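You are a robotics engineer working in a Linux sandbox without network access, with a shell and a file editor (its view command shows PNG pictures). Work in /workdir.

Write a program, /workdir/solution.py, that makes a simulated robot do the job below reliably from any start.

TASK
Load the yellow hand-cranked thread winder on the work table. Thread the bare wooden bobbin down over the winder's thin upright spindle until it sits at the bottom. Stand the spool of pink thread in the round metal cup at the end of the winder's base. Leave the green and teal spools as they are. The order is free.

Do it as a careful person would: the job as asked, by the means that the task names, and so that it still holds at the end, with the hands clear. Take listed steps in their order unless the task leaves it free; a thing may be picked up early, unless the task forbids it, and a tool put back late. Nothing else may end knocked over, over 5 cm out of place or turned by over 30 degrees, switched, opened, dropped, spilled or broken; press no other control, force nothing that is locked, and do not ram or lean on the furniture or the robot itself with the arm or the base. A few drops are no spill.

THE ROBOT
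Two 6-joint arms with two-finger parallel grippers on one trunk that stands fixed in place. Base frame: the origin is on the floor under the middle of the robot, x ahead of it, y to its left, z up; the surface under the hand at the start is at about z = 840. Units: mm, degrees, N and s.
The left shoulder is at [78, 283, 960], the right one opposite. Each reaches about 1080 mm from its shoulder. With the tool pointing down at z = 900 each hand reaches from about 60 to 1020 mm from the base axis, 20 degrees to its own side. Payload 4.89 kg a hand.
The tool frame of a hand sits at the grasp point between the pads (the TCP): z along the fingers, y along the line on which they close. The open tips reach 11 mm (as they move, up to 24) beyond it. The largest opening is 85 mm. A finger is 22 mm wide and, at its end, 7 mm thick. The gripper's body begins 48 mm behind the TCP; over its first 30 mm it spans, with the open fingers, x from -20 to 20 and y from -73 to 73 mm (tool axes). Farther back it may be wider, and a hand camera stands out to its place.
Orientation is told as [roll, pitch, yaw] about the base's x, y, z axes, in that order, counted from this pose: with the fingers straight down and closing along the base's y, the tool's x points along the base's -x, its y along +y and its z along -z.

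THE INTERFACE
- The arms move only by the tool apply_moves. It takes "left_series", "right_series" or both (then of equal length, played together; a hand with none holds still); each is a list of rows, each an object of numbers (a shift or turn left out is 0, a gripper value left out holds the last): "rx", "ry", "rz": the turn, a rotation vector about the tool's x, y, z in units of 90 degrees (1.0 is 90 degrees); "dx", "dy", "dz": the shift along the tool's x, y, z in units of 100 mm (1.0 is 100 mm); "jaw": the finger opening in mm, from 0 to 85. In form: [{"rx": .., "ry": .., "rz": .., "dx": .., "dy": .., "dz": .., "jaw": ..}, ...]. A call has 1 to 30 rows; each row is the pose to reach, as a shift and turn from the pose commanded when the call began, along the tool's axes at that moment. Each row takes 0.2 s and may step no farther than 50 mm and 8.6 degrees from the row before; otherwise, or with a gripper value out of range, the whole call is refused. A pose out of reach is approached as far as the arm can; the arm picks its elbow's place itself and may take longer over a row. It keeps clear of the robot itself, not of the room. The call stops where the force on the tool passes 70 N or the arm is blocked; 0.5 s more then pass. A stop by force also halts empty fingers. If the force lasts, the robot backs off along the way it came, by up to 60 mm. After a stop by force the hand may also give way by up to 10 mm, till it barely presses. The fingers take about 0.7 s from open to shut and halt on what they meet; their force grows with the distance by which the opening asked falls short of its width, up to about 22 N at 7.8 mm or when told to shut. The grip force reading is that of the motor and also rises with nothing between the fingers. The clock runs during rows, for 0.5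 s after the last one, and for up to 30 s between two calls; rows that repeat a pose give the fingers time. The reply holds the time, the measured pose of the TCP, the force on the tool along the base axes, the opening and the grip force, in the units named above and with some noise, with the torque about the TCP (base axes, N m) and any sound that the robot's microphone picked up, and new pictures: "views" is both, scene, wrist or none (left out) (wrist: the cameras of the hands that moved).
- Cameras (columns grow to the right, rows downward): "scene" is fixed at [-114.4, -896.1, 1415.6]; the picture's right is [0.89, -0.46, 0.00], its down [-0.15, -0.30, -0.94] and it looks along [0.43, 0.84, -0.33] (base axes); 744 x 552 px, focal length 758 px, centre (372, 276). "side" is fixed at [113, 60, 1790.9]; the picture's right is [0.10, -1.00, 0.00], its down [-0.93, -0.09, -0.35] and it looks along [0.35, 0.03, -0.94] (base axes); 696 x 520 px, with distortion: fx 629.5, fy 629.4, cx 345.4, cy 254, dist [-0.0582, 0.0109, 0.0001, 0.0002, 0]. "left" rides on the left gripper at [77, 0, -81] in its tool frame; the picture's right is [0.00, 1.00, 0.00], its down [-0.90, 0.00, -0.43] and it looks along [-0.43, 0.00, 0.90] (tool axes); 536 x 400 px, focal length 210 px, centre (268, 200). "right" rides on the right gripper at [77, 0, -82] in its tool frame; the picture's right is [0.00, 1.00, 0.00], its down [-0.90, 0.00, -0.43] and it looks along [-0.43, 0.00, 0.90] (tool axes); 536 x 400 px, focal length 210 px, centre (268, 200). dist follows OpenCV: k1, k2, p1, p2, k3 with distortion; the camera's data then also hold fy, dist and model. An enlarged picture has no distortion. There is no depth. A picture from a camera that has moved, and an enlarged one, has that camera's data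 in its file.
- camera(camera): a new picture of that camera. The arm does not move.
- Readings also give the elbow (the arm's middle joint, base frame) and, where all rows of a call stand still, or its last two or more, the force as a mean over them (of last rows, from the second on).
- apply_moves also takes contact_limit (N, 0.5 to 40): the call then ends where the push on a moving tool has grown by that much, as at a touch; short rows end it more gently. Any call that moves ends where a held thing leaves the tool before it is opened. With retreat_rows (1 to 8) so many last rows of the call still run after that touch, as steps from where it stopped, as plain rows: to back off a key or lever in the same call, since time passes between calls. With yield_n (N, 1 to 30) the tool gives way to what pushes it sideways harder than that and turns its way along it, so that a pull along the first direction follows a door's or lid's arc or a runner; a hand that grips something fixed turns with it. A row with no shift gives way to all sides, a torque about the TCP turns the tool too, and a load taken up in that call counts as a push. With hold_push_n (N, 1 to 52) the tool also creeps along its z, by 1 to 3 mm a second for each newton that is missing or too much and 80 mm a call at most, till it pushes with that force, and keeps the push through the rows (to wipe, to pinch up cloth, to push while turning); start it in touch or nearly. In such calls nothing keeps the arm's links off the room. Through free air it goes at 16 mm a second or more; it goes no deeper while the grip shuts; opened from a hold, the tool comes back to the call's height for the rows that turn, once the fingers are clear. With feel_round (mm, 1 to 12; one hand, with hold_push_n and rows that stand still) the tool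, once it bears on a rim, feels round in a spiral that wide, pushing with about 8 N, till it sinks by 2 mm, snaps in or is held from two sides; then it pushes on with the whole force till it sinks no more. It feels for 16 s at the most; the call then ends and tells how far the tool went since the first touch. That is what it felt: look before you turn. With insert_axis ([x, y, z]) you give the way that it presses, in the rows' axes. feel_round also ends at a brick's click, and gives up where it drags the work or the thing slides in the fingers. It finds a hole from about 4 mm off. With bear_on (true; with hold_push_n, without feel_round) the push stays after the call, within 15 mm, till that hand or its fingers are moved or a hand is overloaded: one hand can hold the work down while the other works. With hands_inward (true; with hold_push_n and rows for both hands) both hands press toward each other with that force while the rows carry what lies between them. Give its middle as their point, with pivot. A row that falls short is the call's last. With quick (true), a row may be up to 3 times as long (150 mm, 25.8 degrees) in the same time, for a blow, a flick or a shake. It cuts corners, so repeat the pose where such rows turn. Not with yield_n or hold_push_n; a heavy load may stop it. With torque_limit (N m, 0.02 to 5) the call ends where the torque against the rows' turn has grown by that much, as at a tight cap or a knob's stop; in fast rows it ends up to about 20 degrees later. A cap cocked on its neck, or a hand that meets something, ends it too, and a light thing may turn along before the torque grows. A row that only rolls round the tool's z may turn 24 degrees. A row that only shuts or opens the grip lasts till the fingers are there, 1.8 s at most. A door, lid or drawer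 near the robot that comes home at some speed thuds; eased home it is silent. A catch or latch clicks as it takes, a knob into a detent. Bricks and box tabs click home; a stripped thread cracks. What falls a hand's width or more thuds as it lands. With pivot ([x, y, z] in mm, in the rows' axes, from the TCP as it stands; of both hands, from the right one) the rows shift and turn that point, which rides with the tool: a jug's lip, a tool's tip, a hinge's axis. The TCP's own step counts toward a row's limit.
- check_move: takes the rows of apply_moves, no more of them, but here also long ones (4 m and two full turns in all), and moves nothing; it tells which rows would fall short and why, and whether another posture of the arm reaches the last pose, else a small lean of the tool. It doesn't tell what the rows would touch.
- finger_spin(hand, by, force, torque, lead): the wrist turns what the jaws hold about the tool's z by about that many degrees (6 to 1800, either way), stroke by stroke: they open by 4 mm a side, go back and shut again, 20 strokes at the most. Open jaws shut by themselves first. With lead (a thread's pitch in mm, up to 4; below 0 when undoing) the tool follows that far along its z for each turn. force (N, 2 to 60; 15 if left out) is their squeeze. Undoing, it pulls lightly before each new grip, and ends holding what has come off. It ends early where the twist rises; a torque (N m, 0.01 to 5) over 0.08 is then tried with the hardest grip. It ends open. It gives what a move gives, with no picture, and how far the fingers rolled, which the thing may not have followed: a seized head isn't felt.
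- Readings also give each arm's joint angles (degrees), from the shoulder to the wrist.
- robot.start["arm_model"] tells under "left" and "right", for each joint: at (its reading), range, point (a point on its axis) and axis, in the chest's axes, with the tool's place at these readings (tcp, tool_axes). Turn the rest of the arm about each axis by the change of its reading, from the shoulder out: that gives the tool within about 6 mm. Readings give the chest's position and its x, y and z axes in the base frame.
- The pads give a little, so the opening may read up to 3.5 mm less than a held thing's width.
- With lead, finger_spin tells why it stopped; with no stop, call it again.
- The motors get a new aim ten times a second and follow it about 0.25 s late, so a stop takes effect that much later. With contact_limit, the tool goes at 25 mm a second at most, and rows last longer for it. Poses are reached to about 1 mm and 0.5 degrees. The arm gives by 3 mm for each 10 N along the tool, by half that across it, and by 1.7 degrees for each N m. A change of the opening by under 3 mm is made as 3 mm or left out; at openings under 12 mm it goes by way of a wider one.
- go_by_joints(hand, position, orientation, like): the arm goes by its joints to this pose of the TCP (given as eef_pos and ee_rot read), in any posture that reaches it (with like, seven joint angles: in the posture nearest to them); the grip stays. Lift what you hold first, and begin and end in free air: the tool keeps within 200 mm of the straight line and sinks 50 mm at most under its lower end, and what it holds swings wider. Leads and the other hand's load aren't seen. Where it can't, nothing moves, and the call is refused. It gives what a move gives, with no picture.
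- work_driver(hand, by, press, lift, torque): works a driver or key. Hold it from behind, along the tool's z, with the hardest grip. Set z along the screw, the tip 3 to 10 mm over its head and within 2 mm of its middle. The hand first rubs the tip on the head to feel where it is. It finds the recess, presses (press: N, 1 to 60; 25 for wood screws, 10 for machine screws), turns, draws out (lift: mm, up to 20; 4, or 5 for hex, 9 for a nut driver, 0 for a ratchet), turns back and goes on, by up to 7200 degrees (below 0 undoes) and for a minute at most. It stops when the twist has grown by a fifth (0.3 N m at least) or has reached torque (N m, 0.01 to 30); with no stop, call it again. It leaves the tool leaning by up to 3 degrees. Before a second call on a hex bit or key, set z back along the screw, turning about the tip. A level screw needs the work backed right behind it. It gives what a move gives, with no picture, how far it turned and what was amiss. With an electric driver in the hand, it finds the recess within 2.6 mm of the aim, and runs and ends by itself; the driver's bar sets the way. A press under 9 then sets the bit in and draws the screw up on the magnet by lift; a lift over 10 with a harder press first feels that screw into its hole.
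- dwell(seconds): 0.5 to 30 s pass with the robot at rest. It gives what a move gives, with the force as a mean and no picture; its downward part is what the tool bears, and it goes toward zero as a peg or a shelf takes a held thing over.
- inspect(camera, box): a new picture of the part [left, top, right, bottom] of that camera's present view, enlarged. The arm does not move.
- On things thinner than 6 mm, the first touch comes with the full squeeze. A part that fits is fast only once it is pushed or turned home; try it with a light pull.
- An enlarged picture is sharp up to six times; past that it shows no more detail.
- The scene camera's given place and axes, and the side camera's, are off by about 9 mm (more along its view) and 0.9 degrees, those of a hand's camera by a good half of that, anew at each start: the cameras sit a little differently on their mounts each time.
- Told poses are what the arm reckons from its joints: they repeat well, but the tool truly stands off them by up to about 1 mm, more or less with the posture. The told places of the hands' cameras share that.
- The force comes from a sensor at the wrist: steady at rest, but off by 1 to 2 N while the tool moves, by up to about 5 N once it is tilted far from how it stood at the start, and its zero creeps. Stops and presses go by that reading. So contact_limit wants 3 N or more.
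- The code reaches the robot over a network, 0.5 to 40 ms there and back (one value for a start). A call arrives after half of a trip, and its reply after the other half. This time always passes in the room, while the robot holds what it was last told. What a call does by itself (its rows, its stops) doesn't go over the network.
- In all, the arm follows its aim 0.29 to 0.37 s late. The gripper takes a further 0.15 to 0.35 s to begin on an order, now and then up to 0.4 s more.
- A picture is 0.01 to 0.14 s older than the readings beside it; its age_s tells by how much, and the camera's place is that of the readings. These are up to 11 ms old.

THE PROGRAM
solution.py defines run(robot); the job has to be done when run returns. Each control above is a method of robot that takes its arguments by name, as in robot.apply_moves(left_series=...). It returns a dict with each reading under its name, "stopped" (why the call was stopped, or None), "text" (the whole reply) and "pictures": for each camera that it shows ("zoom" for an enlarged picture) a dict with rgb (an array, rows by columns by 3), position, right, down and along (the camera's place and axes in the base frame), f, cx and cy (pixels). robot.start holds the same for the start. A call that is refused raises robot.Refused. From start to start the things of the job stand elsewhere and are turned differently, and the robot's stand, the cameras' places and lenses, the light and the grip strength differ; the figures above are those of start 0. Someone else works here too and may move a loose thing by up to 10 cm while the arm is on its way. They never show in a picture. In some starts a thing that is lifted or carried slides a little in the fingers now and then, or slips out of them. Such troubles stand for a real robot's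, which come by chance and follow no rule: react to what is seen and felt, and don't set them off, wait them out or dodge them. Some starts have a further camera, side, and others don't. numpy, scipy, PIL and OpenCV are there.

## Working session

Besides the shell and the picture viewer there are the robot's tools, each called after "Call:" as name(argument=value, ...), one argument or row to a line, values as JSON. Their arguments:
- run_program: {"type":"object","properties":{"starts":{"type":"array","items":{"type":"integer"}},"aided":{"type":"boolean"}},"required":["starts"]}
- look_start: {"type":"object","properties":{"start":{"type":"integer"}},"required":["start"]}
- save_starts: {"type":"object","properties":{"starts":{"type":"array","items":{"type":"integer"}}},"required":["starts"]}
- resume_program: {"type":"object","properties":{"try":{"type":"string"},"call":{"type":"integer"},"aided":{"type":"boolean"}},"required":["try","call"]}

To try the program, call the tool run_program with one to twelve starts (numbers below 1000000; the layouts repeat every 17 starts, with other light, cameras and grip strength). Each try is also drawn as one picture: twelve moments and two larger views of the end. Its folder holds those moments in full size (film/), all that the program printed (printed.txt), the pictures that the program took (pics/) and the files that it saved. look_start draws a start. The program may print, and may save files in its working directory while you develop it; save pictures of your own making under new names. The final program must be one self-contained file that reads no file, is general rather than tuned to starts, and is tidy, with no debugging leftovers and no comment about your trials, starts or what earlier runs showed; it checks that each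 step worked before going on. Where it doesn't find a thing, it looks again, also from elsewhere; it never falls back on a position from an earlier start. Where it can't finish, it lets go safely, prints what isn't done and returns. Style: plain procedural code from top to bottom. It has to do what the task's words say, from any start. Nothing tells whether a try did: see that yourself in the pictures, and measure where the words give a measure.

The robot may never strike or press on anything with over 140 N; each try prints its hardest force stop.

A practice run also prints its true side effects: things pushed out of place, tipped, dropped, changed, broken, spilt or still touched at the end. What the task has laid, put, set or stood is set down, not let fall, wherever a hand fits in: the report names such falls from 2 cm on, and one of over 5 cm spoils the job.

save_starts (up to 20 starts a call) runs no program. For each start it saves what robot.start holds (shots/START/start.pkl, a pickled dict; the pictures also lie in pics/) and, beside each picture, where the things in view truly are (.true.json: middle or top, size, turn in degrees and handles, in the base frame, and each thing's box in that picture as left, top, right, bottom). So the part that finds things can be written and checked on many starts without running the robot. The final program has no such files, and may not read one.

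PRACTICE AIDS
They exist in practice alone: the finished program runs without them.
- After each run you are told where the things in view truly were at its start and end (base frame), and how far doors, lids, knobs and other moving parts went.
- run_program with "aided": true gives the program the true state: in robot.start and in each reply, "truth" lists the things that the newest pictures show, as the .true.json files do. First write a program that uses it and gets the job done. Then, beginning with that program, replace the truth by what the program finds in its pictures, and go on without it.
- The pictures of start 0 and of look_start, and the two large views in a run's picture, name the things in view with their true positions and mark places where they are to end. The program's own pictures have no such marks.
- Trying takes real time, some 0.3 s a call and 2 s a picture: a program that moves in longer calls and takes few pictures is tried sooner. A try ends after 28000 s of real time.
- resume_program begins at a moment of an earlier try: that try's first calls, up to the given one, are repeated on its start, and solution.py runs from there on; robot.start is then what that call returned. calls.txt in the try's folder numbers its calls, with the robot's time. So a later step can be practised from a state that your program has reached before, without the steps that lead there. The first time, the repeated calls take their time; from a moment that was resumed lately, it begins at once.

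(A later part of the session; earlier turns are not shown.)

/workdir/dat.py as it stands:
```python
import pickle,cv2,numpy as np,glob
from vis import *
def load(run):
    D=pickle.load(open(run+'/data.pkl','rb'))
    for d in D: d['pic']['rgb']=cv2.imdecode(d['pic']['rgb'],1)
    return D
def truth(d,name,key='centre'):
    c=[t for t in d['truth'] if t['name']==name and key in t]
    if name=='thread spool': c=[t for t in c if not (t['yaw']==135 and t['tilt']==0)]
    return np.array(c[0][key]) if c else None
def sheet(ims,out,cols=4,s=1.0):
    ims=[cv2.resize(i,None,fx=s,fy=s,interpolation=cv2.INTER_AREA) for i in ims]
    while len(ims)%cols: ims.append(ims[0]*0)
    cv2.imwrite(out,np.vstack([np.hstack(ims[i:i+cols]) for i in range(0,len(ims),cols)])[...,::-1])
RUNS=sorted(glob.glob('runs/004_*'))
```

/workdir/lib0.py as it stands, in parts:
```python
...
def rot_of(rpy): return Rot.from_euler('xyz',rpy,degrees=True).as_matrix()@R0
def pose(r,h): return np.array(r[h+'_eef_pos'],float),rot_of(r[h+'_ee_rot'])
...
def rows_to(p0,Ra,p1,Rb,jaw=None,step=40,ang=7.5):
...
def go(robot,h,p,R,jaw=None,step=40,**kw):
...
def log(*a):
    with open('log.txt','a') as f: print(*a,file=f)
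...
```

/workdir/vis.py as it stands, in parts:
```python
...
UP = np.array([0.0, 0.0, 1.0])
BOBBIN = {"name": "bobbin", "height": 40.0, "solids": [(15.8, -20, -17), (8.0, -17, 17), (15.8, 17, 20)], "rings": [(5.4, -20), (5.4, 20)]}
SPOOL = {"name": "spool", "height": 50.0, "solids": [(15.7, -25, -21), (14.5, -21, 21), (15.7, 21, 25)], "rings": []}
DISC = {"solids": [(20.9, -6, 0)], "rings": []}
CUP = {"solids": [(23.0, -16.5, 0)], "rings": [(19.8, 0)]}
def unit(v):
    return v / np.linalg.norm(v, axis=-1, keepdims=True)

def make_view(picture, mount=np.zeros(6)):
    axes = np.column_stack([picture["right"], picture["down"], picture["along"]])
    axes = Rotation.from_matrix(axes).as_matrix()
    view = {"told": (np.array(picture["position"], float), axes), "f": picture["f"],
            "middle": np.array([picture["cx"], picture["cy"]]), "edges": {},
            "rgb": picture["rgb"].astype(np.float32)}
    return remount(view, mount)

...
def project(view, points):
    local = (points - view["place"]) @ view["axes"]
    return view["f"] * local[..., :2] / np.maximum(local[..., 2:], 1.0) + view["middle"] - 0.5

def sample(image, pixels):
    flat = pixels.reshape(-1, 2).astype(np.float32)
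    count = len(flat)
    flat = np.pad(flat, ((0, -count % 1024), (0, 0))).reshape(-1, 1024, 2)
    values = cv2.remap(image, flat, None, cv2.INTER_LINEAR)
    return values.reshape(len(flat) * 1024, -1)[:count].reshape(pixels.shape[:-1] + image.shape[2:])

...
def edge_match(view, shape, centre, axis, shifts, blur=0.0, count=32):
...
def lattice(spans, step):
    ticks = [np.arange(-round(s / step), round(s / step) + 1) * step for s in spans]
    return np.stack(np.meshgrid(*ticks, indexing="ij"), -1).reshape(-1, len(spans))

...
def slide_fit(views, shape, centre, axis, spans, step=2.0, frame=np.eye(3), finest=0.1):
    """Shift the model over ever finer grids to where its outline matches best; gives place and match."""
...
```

View /workdir/v/a.png

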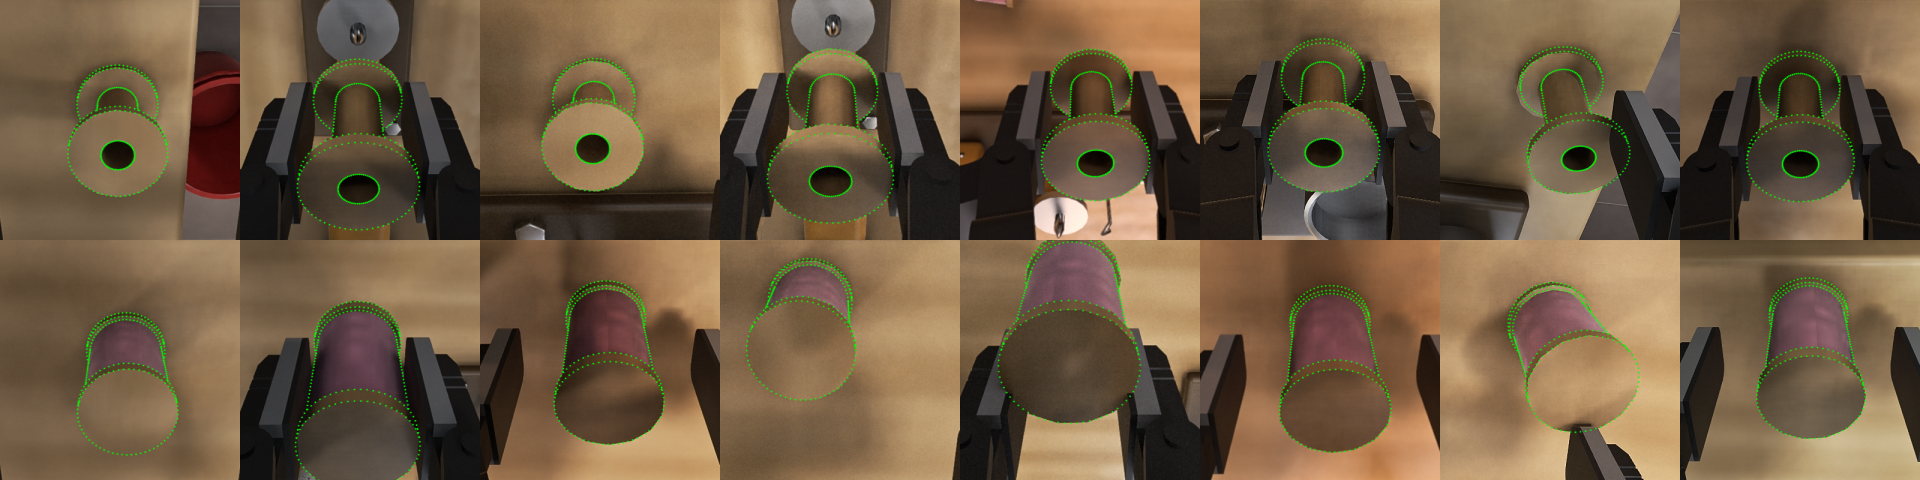

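```bash
cd /workdir; sed -i 's/^BOBBIN = .*/BOBBIN = {"name": "bobbin", "height": 40.0, "solids": [(15.7, -20, -16.9), (7.8, -16.9, 16.9), (15.7, 16.9, 20)], "rings": [(5.3, -20), (5.3, 20)]}/; s/^SPOOL = .*/SPOOL = {"name": "spool", "height": 50.0, "solids": [(15.9, -25, -21), (14.5, -21, 21), (15.9, 21, 25)], "rings": []}/' vis.py
cat > t6.py <<'E'
from dat import *
import json,itertools
CAL=pickle.load(open('cal.pkl','rb'))
B=[(-122,106,-35,35,-76,-64),(-92,12,-12,12,-64,-8),(-92,-60,-15,24,-64,58),(-114,-92,-41,41,-7,75),(-175,-114,-46,10,22,46),(35,45,2,19,-64,26),(-4,4,-4,4,0,18)]
def ov(v,sp,u,k=1):
    im=cv2.resize(v['rgb'].astype(np.uint8),None,fx=k,fy=k,interpolation=cv2.INTER_CUBIC); F=np.column_stack([u,np.cross(UP,u),UP])
    for b in B:
        C=np.array(list(itertools.product(b[:2],b[2:4],b[4:])));P=project(v,sp+C@F.T)*k
        for i in range(8):
            for j in (1,2,4):
                if not i&j: cv2.line(im,tuple(P[i].astype(int)),tuple(P[i|j].astype(int)),(0,255,0),1,cv2.LINE_AA)
    return im
u=unit(np.array([-1,1,0.]))
ims=[]
p=json.load(open('runs/002_start4/pics/003_zoom.json')); p['rgb']=cv2.imread('runs/002_start4/pics/003_zoom.png')[...,::-1]
v=make_view(p); sp=np.array([488,78,916.])
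c,s=slide_fit([v],DISC,sp,UP,[24,24,0],1.5,v['axes']); ims.append(cv2.resize(ov(v,c,u),(804,600)))
run=RUNS[4];D=load(run);m,pl=CAL[run]
for d in (D[2],D[0],[d for d in D if d['tag']=='over wooden bobbin'][0]):
    v=make_view(d['pic'],m); im=ov(v,pl[0],u,3); q=(project(v,pl[0]-u*35-UP*10)*3).astype(int); x0=np.clip(q[0]-402,0,1608-804);y0=np.clip(q[1]-300,0,600); ims.append(im[y0:y0+600,x0:x0+804])
sheet(ims,'v/a.png',2,0.9)
E
python3 t6.py
```

```text
(no output)
```

View /workdir/v/a.png

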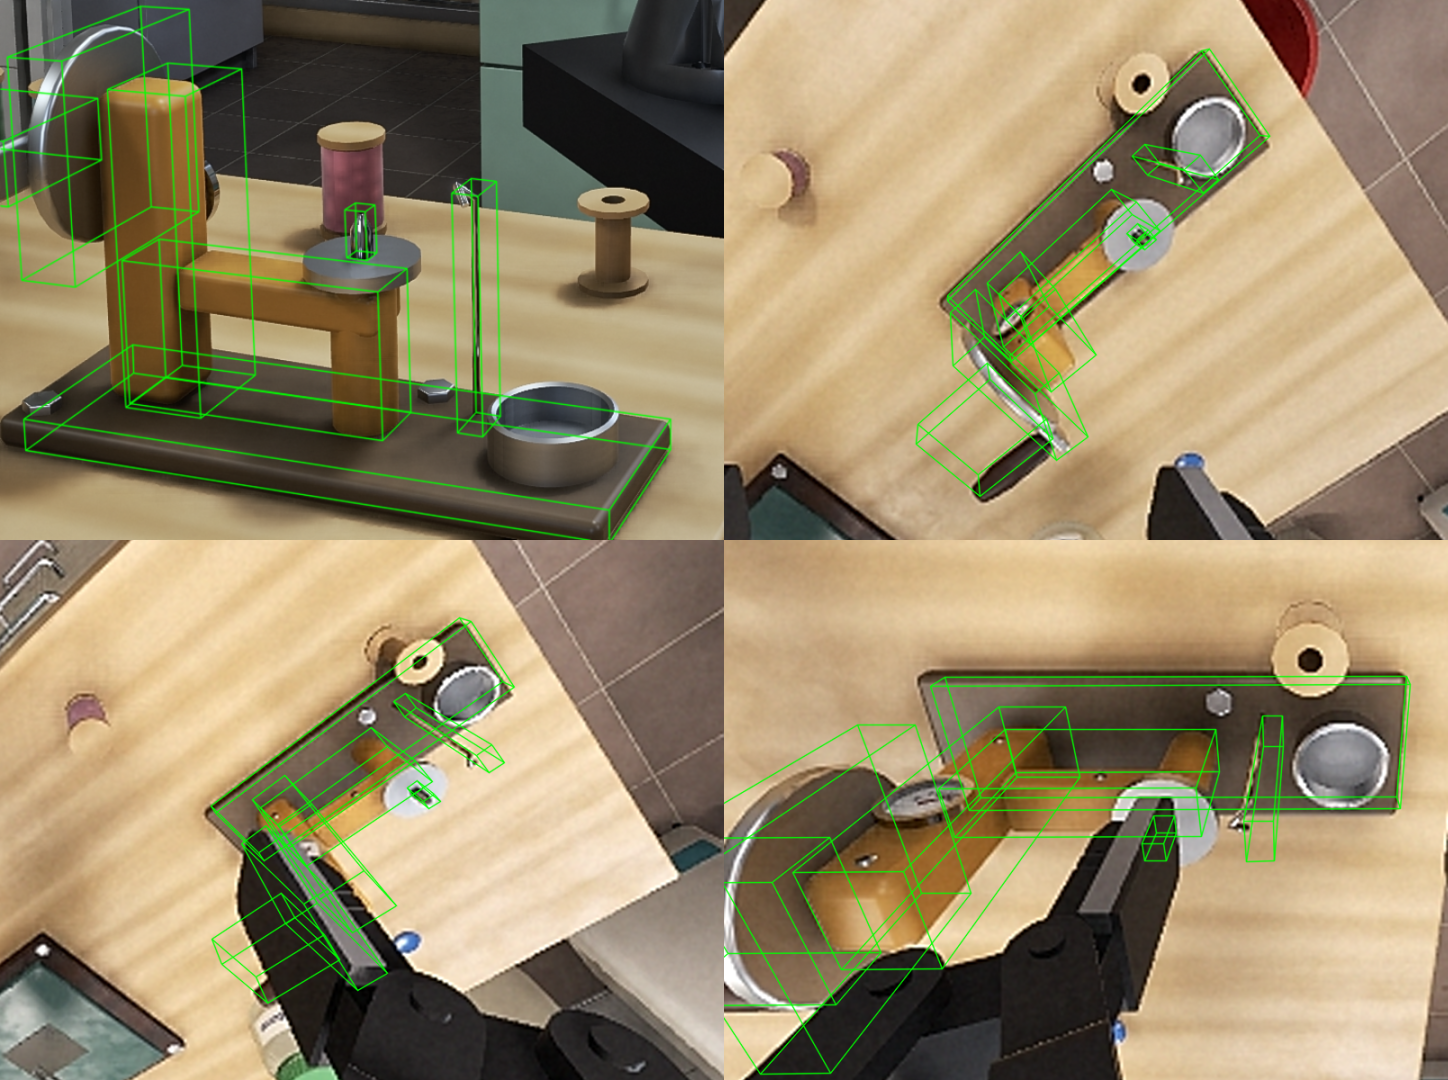

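```bash
cd /workdir; cat >> vis.py <<'E'

def in_sight(view, points):
    """Whether points lie in the picture and above the fingers in it."""
    local = (points - view["place"]) @ view["axes"]
    u, v = np.moveaxis(project(view, points), -1, 0)
    return (u > 6) & (u < view["rgb"].shape[1] - 6) & (v > 6) & (v < view["rgb"].shape[0] - 6) & (local[..., 1] < 0.16 * local[..., 2])

def sweep(views, shape, axis, tiles):
    shifts = lattice([18, 18, 0], 3.0)
    found = []
    for tile in tiles:
        total, count = np.zeros(len(shifts)), np.zeros(len(shifts))
        for view in views:
            seen = in_sight(view, tile + shifts)
            if seen.any():
                total += seen * edge_match(view, shape, tile, axis, shifts, 1.2, 24)
                count += seen
        score = total / np.maximum(count, 1)
        found.append((score.max(), tile + shifts[score.argmax()]))
    return sorted(found, key=lambda f: -f[0])

def tint(rgb):
    logs = np.log(rgb + 8)
    return logs[..., ::2] - logs[..., 1:2]
E
cat > t7.py <<'E'
from dat import *
import time
np.set_printoptions(precision=2,suppress=True,linewidth=200)
CAL=pickle.load(open('cal.pkl','rb'))
for run in RUNS:
    D=load(run); m,pl=CAL[run]
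    sp=truth(D[0],'winder spindle','top'); cup=truth(D[0],'winder spool cup','top')+[0,0,13.5]
    t=time.time(); tiles=lattice([270,350,0],39)+[430,0,0]
    out=[]
    for d in D[:3]:
        v=make_view(d['pic'])
        ds=[slide_fit([v],DISC,c,UP,[2,2,0],1,finest=1)[::-1] for s,c in sweep([v],DISC,UP,tiles+916*UP)[:8]]
        cs=[slide_fit([v],CUP,c,UP,[2,2,0],1,finest=1)[::-1] for s,c in sweep([v],CUP,UP,tiles+868.5*UP)[:8]]
        P=sorted([(a+b,a,b,np.linalg.norm(p-sp),np.linalg.norm(q-cup)) for a,p in ds for b,q in cs if abs(np.linalg.norm((p-q)[:2])-73)<9],reverse=True)
        good=[x for x in P if max(x[3:])<20];bad=[x for x in P if max(x[3:])>=20]
        out.append(f"{np.array(good[0][1:]) if good else None} bad {bad[0][0] if bad else 0:.2f}")
    print(run,*out,round(time.time()-t,1))
    V=[make_view(d['pic'],m) for d in D[:3]]
    T=[(t['name'][:6],np.array(t['centre'])) for t in D[0]['truth'] if t['name'] in('wooden bobbin','thread spool')]
    for sh in (BOBBIN,SPOOL):
        t=time.time(); F=sweep(V,sh,UP,tiles+(840+sh['height']/2)*UP)[:10]
        F=sorted([slide_fit(vs,sh,c,UP,[2,2,0],1,finest=.5)[::-1] for s,c in F for vs in [[v for v in V if in_sight(v,c)]] if vs],key=lambda f:-f[0])
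        print('   ',sh['name'],[(round(float(s),2),min((round(float(np.linalg.norm((c-p)[:2]))),n) for n,p in T)) for s,c in F[:6]],round(time.time()-t,1))
E
python3 t7.py
```

```text
runs/004_start1 [0.6  0.54 2.83 1.41] bad 0.00 [0.81 0.56 5.83 5.66] bad 0.00 [0.94 0.58 2.83 2.24] bad 0.54 0.9
    bobbin [(0.55, (0, 'wooden')), (0.39, (6, 'thread')), (0.34, (8, 'thread')), (0.31, (9, 'thread')), (0.31, (9, 'thread')), (0.31, (2, 'thread'))] 0.9
    spool [(0.67, (0, 'thread')), (0.65, (1, 'thread')), (0.52, (1, 'thread')), (0.46, (2, 'thread')), (0.4, (0, 'thread')), (0.32, (212, 'thread'))] 0.7
runs/004_start2 [0.6  0.54 7.81 8.06] bad 0.97 [0.84 0.66 5.1  4.12] bad 0.00 [0.91 0.57 3.   2.24] bad 0.00 0.8
    bobbin [(0.42, (0, 'wooden')), (0.39, (5, 'thread')), (0.39, (5, 'thread')), (0.38, (4, 'thread')), (0.31, (3, 'thread')), (0.3, (71, 'wooden'))] 0.8
    spool [(0.64, (2, 'thread')), (0.64, (2, 'thread')), (0.62, (2, 'thread')), (0.52, (2, 'thread')), (0.52, (2, 'thread')), (0.5, (0, 'thread'))] 0.7
runs/004_start3 [0.59 0.54 4.12 6.71] bad 0.86 [0.84 0.61 6.08 5.  ] bad 0.00 [0.92 0.51 7.28 6.71] bad 1.03 0.8
    bobbin [(0.57, (1, 'wooden')), (0.39, (5, 'thread')), (0.28, (3, 'thread')), (0.27, (174, 'thread')), (0.24, (208, 'thread')), (0.23, (5, 'thread'))] 0.8
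    spool [(0.61, (1, 'thread')), (0.53, (1, 'thread')), (0.43, (1, 'thread')), (0.36, (4, 'wooden')), (0.33, (174, 'thread')), (0.31, (208, 'thread'))] 0.7
runs/004_start5 [0.68 0.47 4.24 8.06] bad 0.98 [0.73 0.56 3.16 2.  ] bad 0.00 [0.92 0.52 1.41 0.  ] bad 0.63 0.8
    bobbin [(0.49, (1, 'wooden')), (0.4, (7, 'thread')), (0.4, (7, 'thread')), (0.39, (6, 'thread')), (0.39, (6, 'thread')), (0.28, (4, 'thread'))] 0.9
    spool [(0.61, (2, 'thread')), (0.61, (2, 'thread')), (0.45, (1, 'thread')), (0.38, (1, 'thread')), (0.38, (1, 'thread')), (0.32, (267, 'thread'))] 0.7
runs/004_start6 [0.55 0.55 5.1  7.21] bad 0.85 [0.91 0.65 7.07 7.07] bad 0.86 [0.89 0.6  5.1  4.  ] bad 1.23 0.9
    bobbin [(0.57, (2, 'wooden')), (0.48, (9, 'thread')), (0.38, (5, 'thread')), (0.33, (40, 'thread')), (0.33, (40, 'thread')), (0.33, (261, 'wooden'))] 0.9
    spool [(0.64, (2, 'thread')), (0.64, (2, 'thread')), (0.55, (1, 'thread')), (0.41, (3, 'thread')), (0.41, (3, 'thread')), (0.37, (281, 'wooden'))] 0.7
runs/004_start7 [0.54 0.58 3.16 6.32] bad 0.82 [0.76 0.65 3.16 2.83] bad 0.90 [0.76 0.58 3.   6.32] bad 0.00 0.8
    bobbin [(0.63, (5, 'thread')), (0.62, (5, 'thread')), (0.5, (2, 'wooden')), (0.48, (7, 'thread')), (0.46, (6, 'thread')), (0.29, (1, 'thread'))] 0.9
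    spool [(0.75, (2, 'thread')), (0.75, (2, 'thread')), (0.72, (2, 'thread')), (0.72, (2, 'thread')), (0.55, (2, 'thread')), (0.55, (2, 'thread'))] 0.8
runs/004_start8 [0.52 0.57 6.   8.54] bad 0.80 [0.77 0.66 8.6  8.06] bad 0.85 [0.79 0.59 3.61 4.  ] bad 1.23 0.9
    bobbin [(0.49, (11, 'thread')), (0.43, (1, 'wooden')), (0.34, (7, 'thread')), (0.33, (294, 'thread')), (0.29, (3, 'thread')), (0.27, (38, 'thread'))] 0.9
    spool [(0.63, (4, 'thread')), (0.46, (1, 'thread')), (0.45, (4, 'thread')), (0.36, (309, 'thread')), (0.33, (36, 'thread')), (0.31, (3, 'wooden'))] 0.7
runs/004_start9 [0.59 0.51 2.24 6.71] bad 0.85 [0.83 0.52 3.   5.39] bad 0.00 [0.94 0.64 2.83 3.16] bad 1.42 0.9
    bobbin [(0.46, (8, 'thread')), (0.38, (0, 'wooden')), (0.3, (11, 'thread')), (0.3, (2, 'thread')), (0.26, (25, 'thread')), (0.25, (512, 'thread'))] 0.9
    spool [(0.59, (3, 'thread')), (0.48, (1, 'thread')), (0.34, (4, 'thread')), (0.28, (21, 'thread')), (0.27, (510, 'thread')), (0.27, (33, 'thread'))] 0.7
```

```bash
cd /workdir; cat > t8.py <<'E'
from dat import *
np.set_printoptions(precision=2,suppress=True,linewidth=220)
CAL=pickle.load(open('cal.pkl','rb'))
u=unit(np.array([-1,1,0.]));w=np.cross(UP,u)
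def side(v,c,r=14.5):
    e=v['place']-c; e[2]=0; e=unit(e); s=np.cross(UP,e)
    P=np.array([c+r*(np.cos(a)*e+np.sin(a)*s)+h*UP for a in (-.6,0,.6) for h in (-8,0,8)])
    return np.median(sample(v['rgb'],project(v,P)),0)
for run in RUNS:
    D=load(run); m,pl=CAL[run]; sp=pl[0]
    V=[make_view(d['pic'],m) for d in D[:3]]; v=V[1]
    P=lattice([80,30,0],10)@np.array([u,w,UP])+sp-76*UP+w*100
    tab=sample(v['rgb'],project(v,P)); ref=np.median(tint(tab),0); L=np.median(tab[:,1])
    f=lambda c:str(np.append(tint(c)-ref,c[1]/L))
    g=lambda p:f(np.median(sample(v['rgb'],project(v,p+lattice([3,3,0],3))),0))
    print(run[-6:],'ref',ref,int(L),'spread',np.ptp(tint(tab),axis=0),'beam',g(sp-45*u-10*UP),'disc',g(sp+12*w),'cup',g(sp+73*u-60*UP),'base',g(sp+20*u-22*w-64*UP),'floor',g(sp+200*u-76*UP+60*w),g(sp+260*w-76*UP))
    T=[np.array(t['centre']) for t in D[0]['truth'] if t['name']=='thread spool']
    print('      ',[f(side(V[1],c)) for c in T],[f(side(make_view(d['pic'],m),truth(d,'thread spool'))) for d in D if d['tag'] in('held thread spool','between thread spool') and truth(d,'thread spool') is not None][:3])
E
python3 t8.py
```

```text
start1 ref [ 0.16 -0.28] 150 spread [0.09 0.1 ] beam [ 0.12 -0.33  0.9 ] disc [-0.16  0.29  1.13] cup [-0.17  0.31  0.91] base [-0.02  0.13  0.46] floor [-0.06  0.25  0.48] [-0.03  0.2   0.4 ]
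       ['[0.24 0.34 0.47]', '[-0.63  0.28  0.43]', '[-0.42 -0.    0.38]'] ['[0.18 0.37 0.37]', '[0.19 0.37 0.31]', '[0.13 0.39 0.4 ]']
start2 ref [ 0.16 -0.29] 188 spread [0.06 0.14] beam [ 0.12 -0.39  0.87] disc [-0.09  0.26  0.91] cup [-0.09  0.27  0.89] base [0.09 0.06 0.49] floor [0.04 0.18 0.6 ] [0.07 0.16 0.39]
       ['[0.38 0.24 0.39]', '[-0.43  0.12  0.27]', '[-0.12 -0.12  0.2 ]'] ['[0.36 0.28 0.27]', '[0.37 0.29 0.29]', '[0.29 0.36 0.34]']
start3 ref [ 0.16 -0.31] 175 spread [0.11 0.15] beam [ 0.14 -0.34  0.86] disc [-0.15  0.29  1.  ] cup [-0.14  0.3   0.91] base [0.02 0.11 0.48] floor [-0.02  0.25  0.52] [0.01 0.23 0.39]
       ['[0.27 0.36 0.5 ]', '[-0.59  0.28  0.35]', '[-0.3  -0.08  0.37]'] ['[0.22 0.32 0.36]', '[0.22 0.37 0.42]', '[0.17 0.41 0.49]']
start5 ref [ 0.31 -0.42] 135 spread [0.09 0.12] beam [ 0.12 -0.33  0.88] disc [-0.15  0.31  1.1 ] cup [-0.17  0.35  0.85] base [-0.01  0.13  0.46] floor [-0.01  0.23  0.43] [-0.01  0.22  0.37]
       ['[0.28 0.38 0.4 ]', '[-0.59  0.35  0.5 ]', '[-0.21 -0.03  0.48]'] ['[0.17 0.46 0.46]', '[0.18 0.48 0.52]']
start6 ref [ 0.14 -0.27] 193 spread [0.08 0.13] beam [ 0.14 -0.24  0.75] disc [-0.11  0.25  1.16] cup [-0.12  0.28  0.8 ] base [0.02 0.13 0.42] floor [0.93 0.2  0.15] [0.03 0.11 0.33]
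       ['[0.32 0.31 0.41]', '[-0.66  0.25  0.46]', '[-0.22  0.    0.48]'] ['[0.26 0.31 0.42]', '[-0.14  0.27  0.  ]']
start7 ref [ 0.12 -0.27] 164 spread [0.07 0.11] beam [ 0.16 -0.3   0.7 ] disc [-0.15  0.29  0.93] cup [-0.16  0.31  0.76] base [-0.    0.12  0.43] floor [0.8  0.26 0.1 ] [-0.03  0.2   0.33]
       ['[0.21 0.33 0.53]', '[-0.67  0.28  0.45]', '[-0.06  0.03  0.67]'] ['[0.22 0.4  0.52]', '[0.22 0.42 0.5 ]']
start8 ref [ 0.08 -0.23] 202 spread [0.04 0.14] beam [ 0.14 -0.33  0.78] disc [-0.1   0.24  1.07] cup [-0.1   0.24  0.76] base [0.03 0.07 0.4 ] floor [0.91 0.16 0.18] [0.03 0.1  0.34]
       ['[0.26 0.25 0.51]', '[-0.64  0.17  0.42]', '[ 0.01 -0.05  0.99]'] ['[0.25 0.32 0.41]', '[0.26 0.33 0.44]', '[0.25 0.32 0.53]']
start9 ref [ 0.18 -0.3 ] 170 spread [0.25 0.36] beam [ 0.16 -0.29  0.75] disc [-0.16  0.3   1.19] cup [-0.16  0.31  0.91] base [-0.01  0.14  0.53] floor [-0.04  0.25  0.72] [-0.03  0.21  0.52]
       ['[0.29 0.36 0.39]', '[-0.69  0.29  0.48]', '[-0.03  0.01  1.11]'] ['[0.22 0.41 0.32]', '[0.23 0.41 0.34]', '[0.18 0.44 0.44]']
```

```bash
cd /workdir; cat lib0.py > solution.py; cat >> solution.py <<'E'
def run(robot):
    p0,Ra=pose(robot.start,'right')
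    def show(r): print({k:(v if k!='text' else [l for l in v.split('\n') if not l.startswith(('left_','right_','chest'))]) for k,v in r.items() if not k.startswith(('left_','right_','chest','pictures'))})
    for p,a in (([450,0,1100],[0,0,45]),([557,198,1045],[0,20,45]),([150,0,1000],[0,-50,0]),([450,0,1100],[0,0,-170])):
        show(robot.check_move(right_series=rows_to(p0,Ra,np.array(p),rot_of(a),step=200,ang=80)))
    go(robot,'left',[450,520,1230],rot_of([0,0,0]))
    show(go(robot,'right',[600,230,1100],rot_of([0,20,45])))
E
```

```text
(no output)
```

Call:
run_program(
  starts=[8],
  aided=true,
)

```text
start 8: the program ran to its end; ended at 5 s after 6 calls; force stops 0; side effects: none; picture: runs/005_start8/film.png
truly, at the start (base frame, mm): wooden bobbin middle [334.0, -5.0, 860.0], turned 148.0 degrees; winder spindle top [523.0, 113.0, 916.0], turned -45.0 degrees; thread spool middle [424.0, -107.0, 865.0], turned 76.0 degrees; winder spool cup top [472.0, 165.0, 855.0], turned -45.0 degrees; winder spindle middle [523.0, 113.0, 914.0], turned to -0.0 degrees (shut 0.0, open 360.0); winder crank middle [617.0, 41.0, 950.0], turned to -0.0 degrees (shut 0.0, open 360.0); thread spool middle [578.0, -197.0, 865.0], turned 135.0 degrees; thread spool middle [617.0, -235.0, 865.0], turned 135.0 degrees
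truly, at the end (base frame, mm): wooden bobbin middle [334.0, -5.0, 860.0], turned 148.0 degrees; winder spindle top [523.0, 113.0, 916.0], turned -45.0 degrees; thread spool middle [424.0, -107.0, 865.0], turned 76.0 degrees; winder spool cup top [472.0, 165.0, 855.0], turned -45.0 degrees; winder crank middle [617.0, 41.0, 950.0], turned to -0.0 degrees (shut 0.0, open 360.0); winder spindle middle [523.0, 113.0, 914.0], turned to -0.0 degrees (shut 0.0, open 360.0); button jar lid middle [834.0, 113.0, 919.0], turned -55.0 degrees; spare button middle [735.0, 212.0, 842.0], turned 155.0 degrees; spare button middle [792.0, 198.0, 842.0], turned 135.0 degrees; button jar middle [834.0, 113.0, 881.0], turned -55.0 degrees; presser foot middle [882.0, -128.0, 1060.0], slid to 0.0 (shut 0.0, open 25.0); thread spool middle [578.0, -197.0, 865.0], turned 135.0 degrees; needle bar middle [867.0, -143.0, 955.0], slid to 0.0 (shut 0.0, open 22.0)
truly, parts that move: winder spindle turns from 0 (shut) to 360 (open) degrees: -0 at the start, -0 to -0 on the way, -0 at the end; winder crank turns from 0 (shut) to 360 (open) degrees: -0 at the start, -0 to -0 on the way, -0 at the end; presser foot slides from 0 (shut) to 25 (open) mm: 0 at the start, 0 to 0 on the way, 0 at the end; needle bar slides from 0 (shut) to 22 (open) mm: 0 at the start, 0 to 0 on the way, 0 at the end
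.0, 865.0], 'size': [32.0, 30.0, 50.0], 'yaw': 135.0, 'tilt': 0, 'foot_top_z': [840.0, 890.0]}]}
{'stopped': None, 'text': ['clock: 4.6', 'right hand out of reach, approached as far as the arm can: row 9 (row 9: joint 3 at its end (1 is at the shoulder); short by 37.0 mm and 4.0 degrees)', "right joints allow a turn about the tool's z of: [170.0, -180.0]"], 'clock': 4.6, 'right hand out of reach, approached as far as the arm can': 'row 9 (row 9: joint 3 at its end (1 is at the shoulder); short by 37.0 mm and 4.0 degrees)', "right joints allow a turn about the tool's z of": [170.0, -180.0], 'truth': [{'name': 'wooden bobbin', 'centre': [334.0, -5.0, 860.0], 'size': [32.0, 32.0, 40.0], 'yaw': 148.0, 'tilt': 0, 'foot_top_z': [840.0, 880.0]}, {'name': 'winder spindle', 'top': [523.0, 113.0, 916.0], 'size': [40.0, 40.0], 'yaw': -45.0}, {'name': 'thread spool', 'centre': [424.0, -107.0, 865.0], 'size': [32.0, 30.0, 50.0], 'yaw': 76.0, 'tilt': 0, 'foot_top_z': [840.0, 890.0]}, {'name': 'winder spool cup', 'top': [472.0, 165.0, 855.0], 'size': [36.0, 36.0], 'yaw': -45.0}, {'name': 'winder crank', 'centre': [617.0, 41.0, 950.0], 'handles': [[667.0, 40.0, 950.0]], 'moves': 'turns', 'axis': [0.71, -0.71, 0.0], 'pivot': [595.0, 41.0, 950.0], 'now': -0.0, 'shut_open': [0.0, 360.0]}, {'name': 'winder spindle', 'centre': [523.0, 113.0, 914.0], 'moves': 'turns', 'axis': [0.0, 0.0, 1.0], 'pivot': [523.0, 113.0, 913.0], 'now': -0.0, 'shut_open': [0.0, 360.0]}, {'name': 'button jar lid', 'centre': [834.0, 113.0, 919.0], 'size': [68.0, 68.0, 15.0], 'yaw': -55.0, 'tilt': 0, 'foot_top_z': [911.0, 926.0]}, {'name': 'spare button', 'centre': [735.0, 212.0, 842.0], 'size': [27.0, 27.0, 5.0], 'yaw': 155.0, 'tilt': 0, 'foot_top_z': [840.0, 845.0]}, {'name': 'spare button', 'centre': [792.0, 198.0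, 842.0], 'size': [27.0, 27.0, 5.0], 'yaw': 135.0, 'tilt': 0, 'foot_top_z': [840.0, 845.0]}, {'name': 'button jar', 'centre': [834.0, 113.0, 881.0], 'size': [80.0, 80.0, 83.0], 'yaw': -55.0, 'tilt': 0, 'foot_top_z': [840.0, 923.0]}, {'name': 'presser foot', 'centre': [882.0, -128.0, 1060.0], 'handles': [[882.0, -127.0, 1124.0]], 'moves': 'slides', 'axis': [0.0, 0.0, -1.0], 'now': 0.0, 'shut_open': [0.0, 25.0]}, {'name': 'thread spool', 'centre': [578.0, -197.0, 865.0], 'size': [32.0, 30.0, 50.0], 'yaw': 135.0, 'tilt': 0, 'foot_top_z': [840.0, 890.0]}, {'name': 'needle bar', 'centre': [867.0, -143.0, 955.0], 'moves': 'slides', 'axis': [0.0, 0.0, -1.0], 'now': 0.0, 'shut_open': [0.0, 22.0]}]}
```

```bash
cd /workdir && ls && cut -c1-900 runs/005_start8/printed.txt | head -40 && cat solution.py
```

```text
cal.pkl
dat.py
lib0.py
mont.py
pics
runs
short.py
shots
solution.py
start0
summ.py
t1.py
t2.py
t3.py
t4.py
t5.py
t6.py
t7.py
t8.py
v
vis.py
{'stopped': None, 'text': ['every row is in reach'], 'every row is in reach': '', 'truth': [{'name': 'wooden bobbin', 'centre': [334.0, -5.0, 860.0], 'size': [32.0, 32.0, 40.0], 'yaw': 148.0, 'tilt': 0, 'foot_top_z': [840.0, 880.0]}, {'name': 'winder spindle', 'top': [523.0, 113.0, 916.0], 'size': [40.0, 40.0], 'yaw': -45.0}, {'name': 'thread spool', 'centre': [424.0, -107.0, 865.0], 'size': [32.0, 30.0, 50.0], 'yaw': 76.0, 'tilt': 0, 'foot_top_z': [840.0, 890.0]}, {'name': 'winder spool cup', 'top': [472.0, 165.0, 855.0], 'size': [36.0, 36.0], 'yaw': -45.0}, {'name': 'winder spindle', 'centre': [523.0, 113.0, 914.0], 'moves': 'turns', 'axis': [0.0, 0.0, 1.0], 'pivot': [523.0, 113.0, 913.0], 'now': -0.0, 'shut_open': [0.0, 360.0]}, {'name': 'winder crank', 'centre': [617.0, 41.0, 950.0], 'handles': [[667.0, 40.0, 950.0]], 'moves': 'turns',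 'axis': [0.71, -0.71, 0.0], 'pivot': [595.0, 41.
{'stopped': None, 'text': ['right hand would fall short: row 3 (row 3: joint 3 at its end (1 is at the shoulder); short by 34.0 mm and 4.0 degrees; no clear posture reaches the last pose from here; it does with the tool turned by [29.0, -1.0, -7.0] degrees about the base axes)'], 'right hand would fall short': 'row 3 (row 3: joint 3 at its end (1 is at the shoulder); short by 34.0 mm and 4.0 degrees; no clear posture reaches the last pose from here; it does with the tool turned by [29.0, -1.0, -7.0] degrees about the base axes)', 'truth': [{'name': 'wooden bobbin', 'centre': [334.0, -5.0, 860.0], 'size': [32.0, 32.0, 40.0], 'yaw': 148.0, 'tilt': 0, 'foot_top_z': [840.0, 880.0]}, {'name': 'winder spindle', 'top': [523.0, 113.0, 916.0], 'size': [40.0, 40.0], 'yaw': -45.0}, {'name': 'thread spool', 'centre': [424.0, -107.0, 865.0], 'size': [32.0, 30.0, 50.0], 'yaw': 76.0, 'tilt': 0, 'foot_t
{'stopped': None, 'text': ["right hand would fall short: row 3 (row 3: the arm would meet the robot's body; short by 36.0 mm and 4.0 degrees; no clear posture reaches the last pose from here; it does with the tool turned by [-7.0, 11.0, -8.0] degrees about the base axes)"], 'right hand would fall short': "row 3 (row 3: the arm would meet the robot's body; short by 36.0 mm and 4.0 degrees; no clear posture reaches the last pose from here; it does with the tool turned by [-7.0, 11.0, -8.0] degrees about the base axes)", 'truth': [{'name': 'wooden bobbin', 'centre': [334.0, -5.0, 860.0], 'size': [32.0, 32.0, 40.0], 'yaw': 148.0, 'tilt': 0, 'foot_top_z': [840.0, 880.0]}, {'name': 'winder spindle', 'top': [523.0, 113.0, 916.0], 'size': [40.0, 40.0], 'yaw': -45.0}, {'name': 'thread spool', 'centre': [424.0, -107.0, 865.0], 'size': [32.0, 30.0,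 50.0], 'yaw': 76.0, 'tilt': 0, 'foot_top_z': [840.
{'stopped': None, 'text': ['right hand would fall short: row 3 (row 3: joint 6 at its end (1 is at the shoulder); short by 30.0 mm and 26.0 degrees; another posture of the arm reaches the last pose)'], 'right hand would fall short': 'row 3 (row 3: joint 6 at its end (1 is at the shoulder); short by 30.0 mm and 26.0 degrees; another posture of the arm reaches the last pose)', 'truth': [{'name': 'wooden bobbin', 'centre': [334.0, -5.0, 860.0], 'size': [32.0, 32.0, 40.0], 'yaw': 148.0, 'tilt': 0, 'foot_top_z': [840.0, 880.0]}, {'name': 'winder spindle', 'top': [523.0, 113.0, 916.0], 'size': [40.0, 40.0], 'yaw': -45.0}, {'name': 'thread spool', 'centre': [424.0, -107.0, 865.0], 'size': [32.0, 30.0, 50.0], 'yaw': 76.0, 'tilt': 0, 'foot_top_z': [840.0, 890.0]}, {'name': 'winder spool cup', 'top': [472.0, 165.0, 855.0], 'size': [36.0, 36.0], 'yaw': -45.0}, {'name': 'winder spindle', 'centre': [
{'stopped': None, 'text': ['clock: 4.6', 'right hand out of reach, approached as far as the arm can: row 9 (row 9: joint 3 at its end (1 is at the shoulder); short by 37.0 mm and 4.0 degrees)', "right joints allow a turn about the tool's z of: [170.0, -180.0]"], 'clock': 4.6, 'right hand out of reach, approached as far as the arm can': 'row 9 (row 9: joint 3 at its end (1 is at the shoulder); short by 37.0 mm and 4.0 degrees)', "right joints allow a turn about the tool's z of": [170.0, -180.0], 'truth': [{'name': 'wooden bobbin', 'centre': [334.0, -5.0, 860.0], 'size': [32.0, 32.0, 40.0], 'yaw': 148.0, 'tilt': 0, 'foot_top_z': [840.0, 880.0]}, {'name': 'winder spindle', 'top': [523.0, 113.0, 916.0], 'size': [40.0, 40.0], 'yaw': -45.0}, {'name': 'thread spool', 'centre': [424.0, -107.0, 865.0], 'size': [32.0, 30.0, 50.0], 'yaw': 76.0, 'tilt':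 0, 'foot_top_z': [840.0, 890.0]}, {'name': 'wi
import numpy as np, pickle, time
from scipy.spatial.transform import Rotation as Rot
R0=np.diag([-1.,1.,-1.])
def rot_of(rpy): return Rot.from_euler('xyz',rpy,degrees=True).as_matrix()@R0
def pose(r,h): return np.array(r[h+'_eef_pos'],float),rot_of(r[h+'_ee_rot'])
S={}
LOG=[]
def rows_to(p0,Ra,p1,Rb,jaw=None,step=40,ang=7.5):
    d=Ra.T@(p1-p0); rv=Rot.from_matrix(Ra.T@Rb).as_rotvec(degrees=True)
    n=int(max(1,np.ceil(np.linalg.norm(d)/step),np.ceil(np.linalg.norm(rv)/ang)))
    rows=[]
    for i in range(1,n+1):
        f=i/n
        row=dict(dx=d[0]*f/100,dy=d[1]*f/100,dz=d[2]*f/100,rx=rv[0]*f/90,ry=rv[1]*f/90,rz=rv[2]*f/90)
        row={k:float(v) for k,v in row.items()}
        if jaw is not None: row['jaw']=jaw
        rows.append(row)
    return rows
def go(robot,h,p,R,jaw=None,step=40,**kw):
    if h not in S: S[h]=pose(robot.start,h)
    p0,Ra=S[h]; p=np.array(p,float)
    rows=rows_to(p0,Ra,p,R,jaw,step)
    r=robot.apply_moves(**{h+'_series':rows+rows[-1:]},**kw)
    S[h]=pose(r,h) if r['stopped'] else (p,R)
    log(h,np.round(p,1),'->',r[h+'_eef_pos'],r[h+'_ee_rot'],'F',r[h+'_force'],'w',r[h+'_grip_width'],r[h+'_gripper_force'],'t',r['clock'],r['stopped'] or '',[l for l in r['text'].split('\n') if ':' not in l or 'sound' in l])
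    S['r']=r
    return r
def true(r,name,key='centre'):
    return [t for t in r['truth'] if t['name']==name and key in t]
import cv2
def log(*a):
    with open('log.txt','a') as f: print(*a,file=f)
DATA=[]
def keep(tag,r,cam):
    p=dict(r['pictures'][cam]); p['rgb']=cv2.imencode('.png',p['rgb'])[1]
    DATA.append(dict(tag=tag,pic=p,truth=r.get('truth'),read={k:v for k,v in S['r'].items() if k.startswith('right_')}))
    pickle.dump(DATA,open('data.pkl','wb'))
def zoom(robot,tag,pts,margin):
    p,R=pose(S['r'],'right'); c=p+R@np.array([77,0,-82.]); A=R@np.array([[0,1,0],[-.902,0,-.4315],[-.4315,0,.902]]).T
    q=(np.array(pts,float)-c)@A; uv=q[:,:2]/q[:,2:]*209.9+[268,200]; m=(margin*209.9/q[:,2:])
    lo=np.maximum((uv-m).min(0),0); hi=np.minimum((uv+m).max(0),[536,400])
    r=robot.inspect(camera='right',box=[int(lo[0]),int(lo[1]),int(hi[0]),int(hi[1])]); keep(tag,r,'zoom'); return r
def run(robot):
    p0,Ra=pose(robot.start,'right')
    def show(r): print({k:(v if k!='text' else [l for l in v.split('\n') if not l.startswith(('left_','right_','chest'))]) for k,v in r.items() if not k.startswith(('left_','right_','chest','pictures'))})
    for p,a in (([450,0,1100],[0,0,45]),([557,198,1045],[0,20,45]),([150,0,1000],[0,-50,0]),([450,0,1100],[0,0,-170])):
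        show(robot.check_move(right_series=rows_to(p0,Ra,np.array(p),rot_of(a),step=200,ang=80)))
    go(robot,'left',[450,520,1230],rot_of([0,0,0]))
    show(go(robot,'right',[600,230,1100],rot_of([0,20,45])))
```

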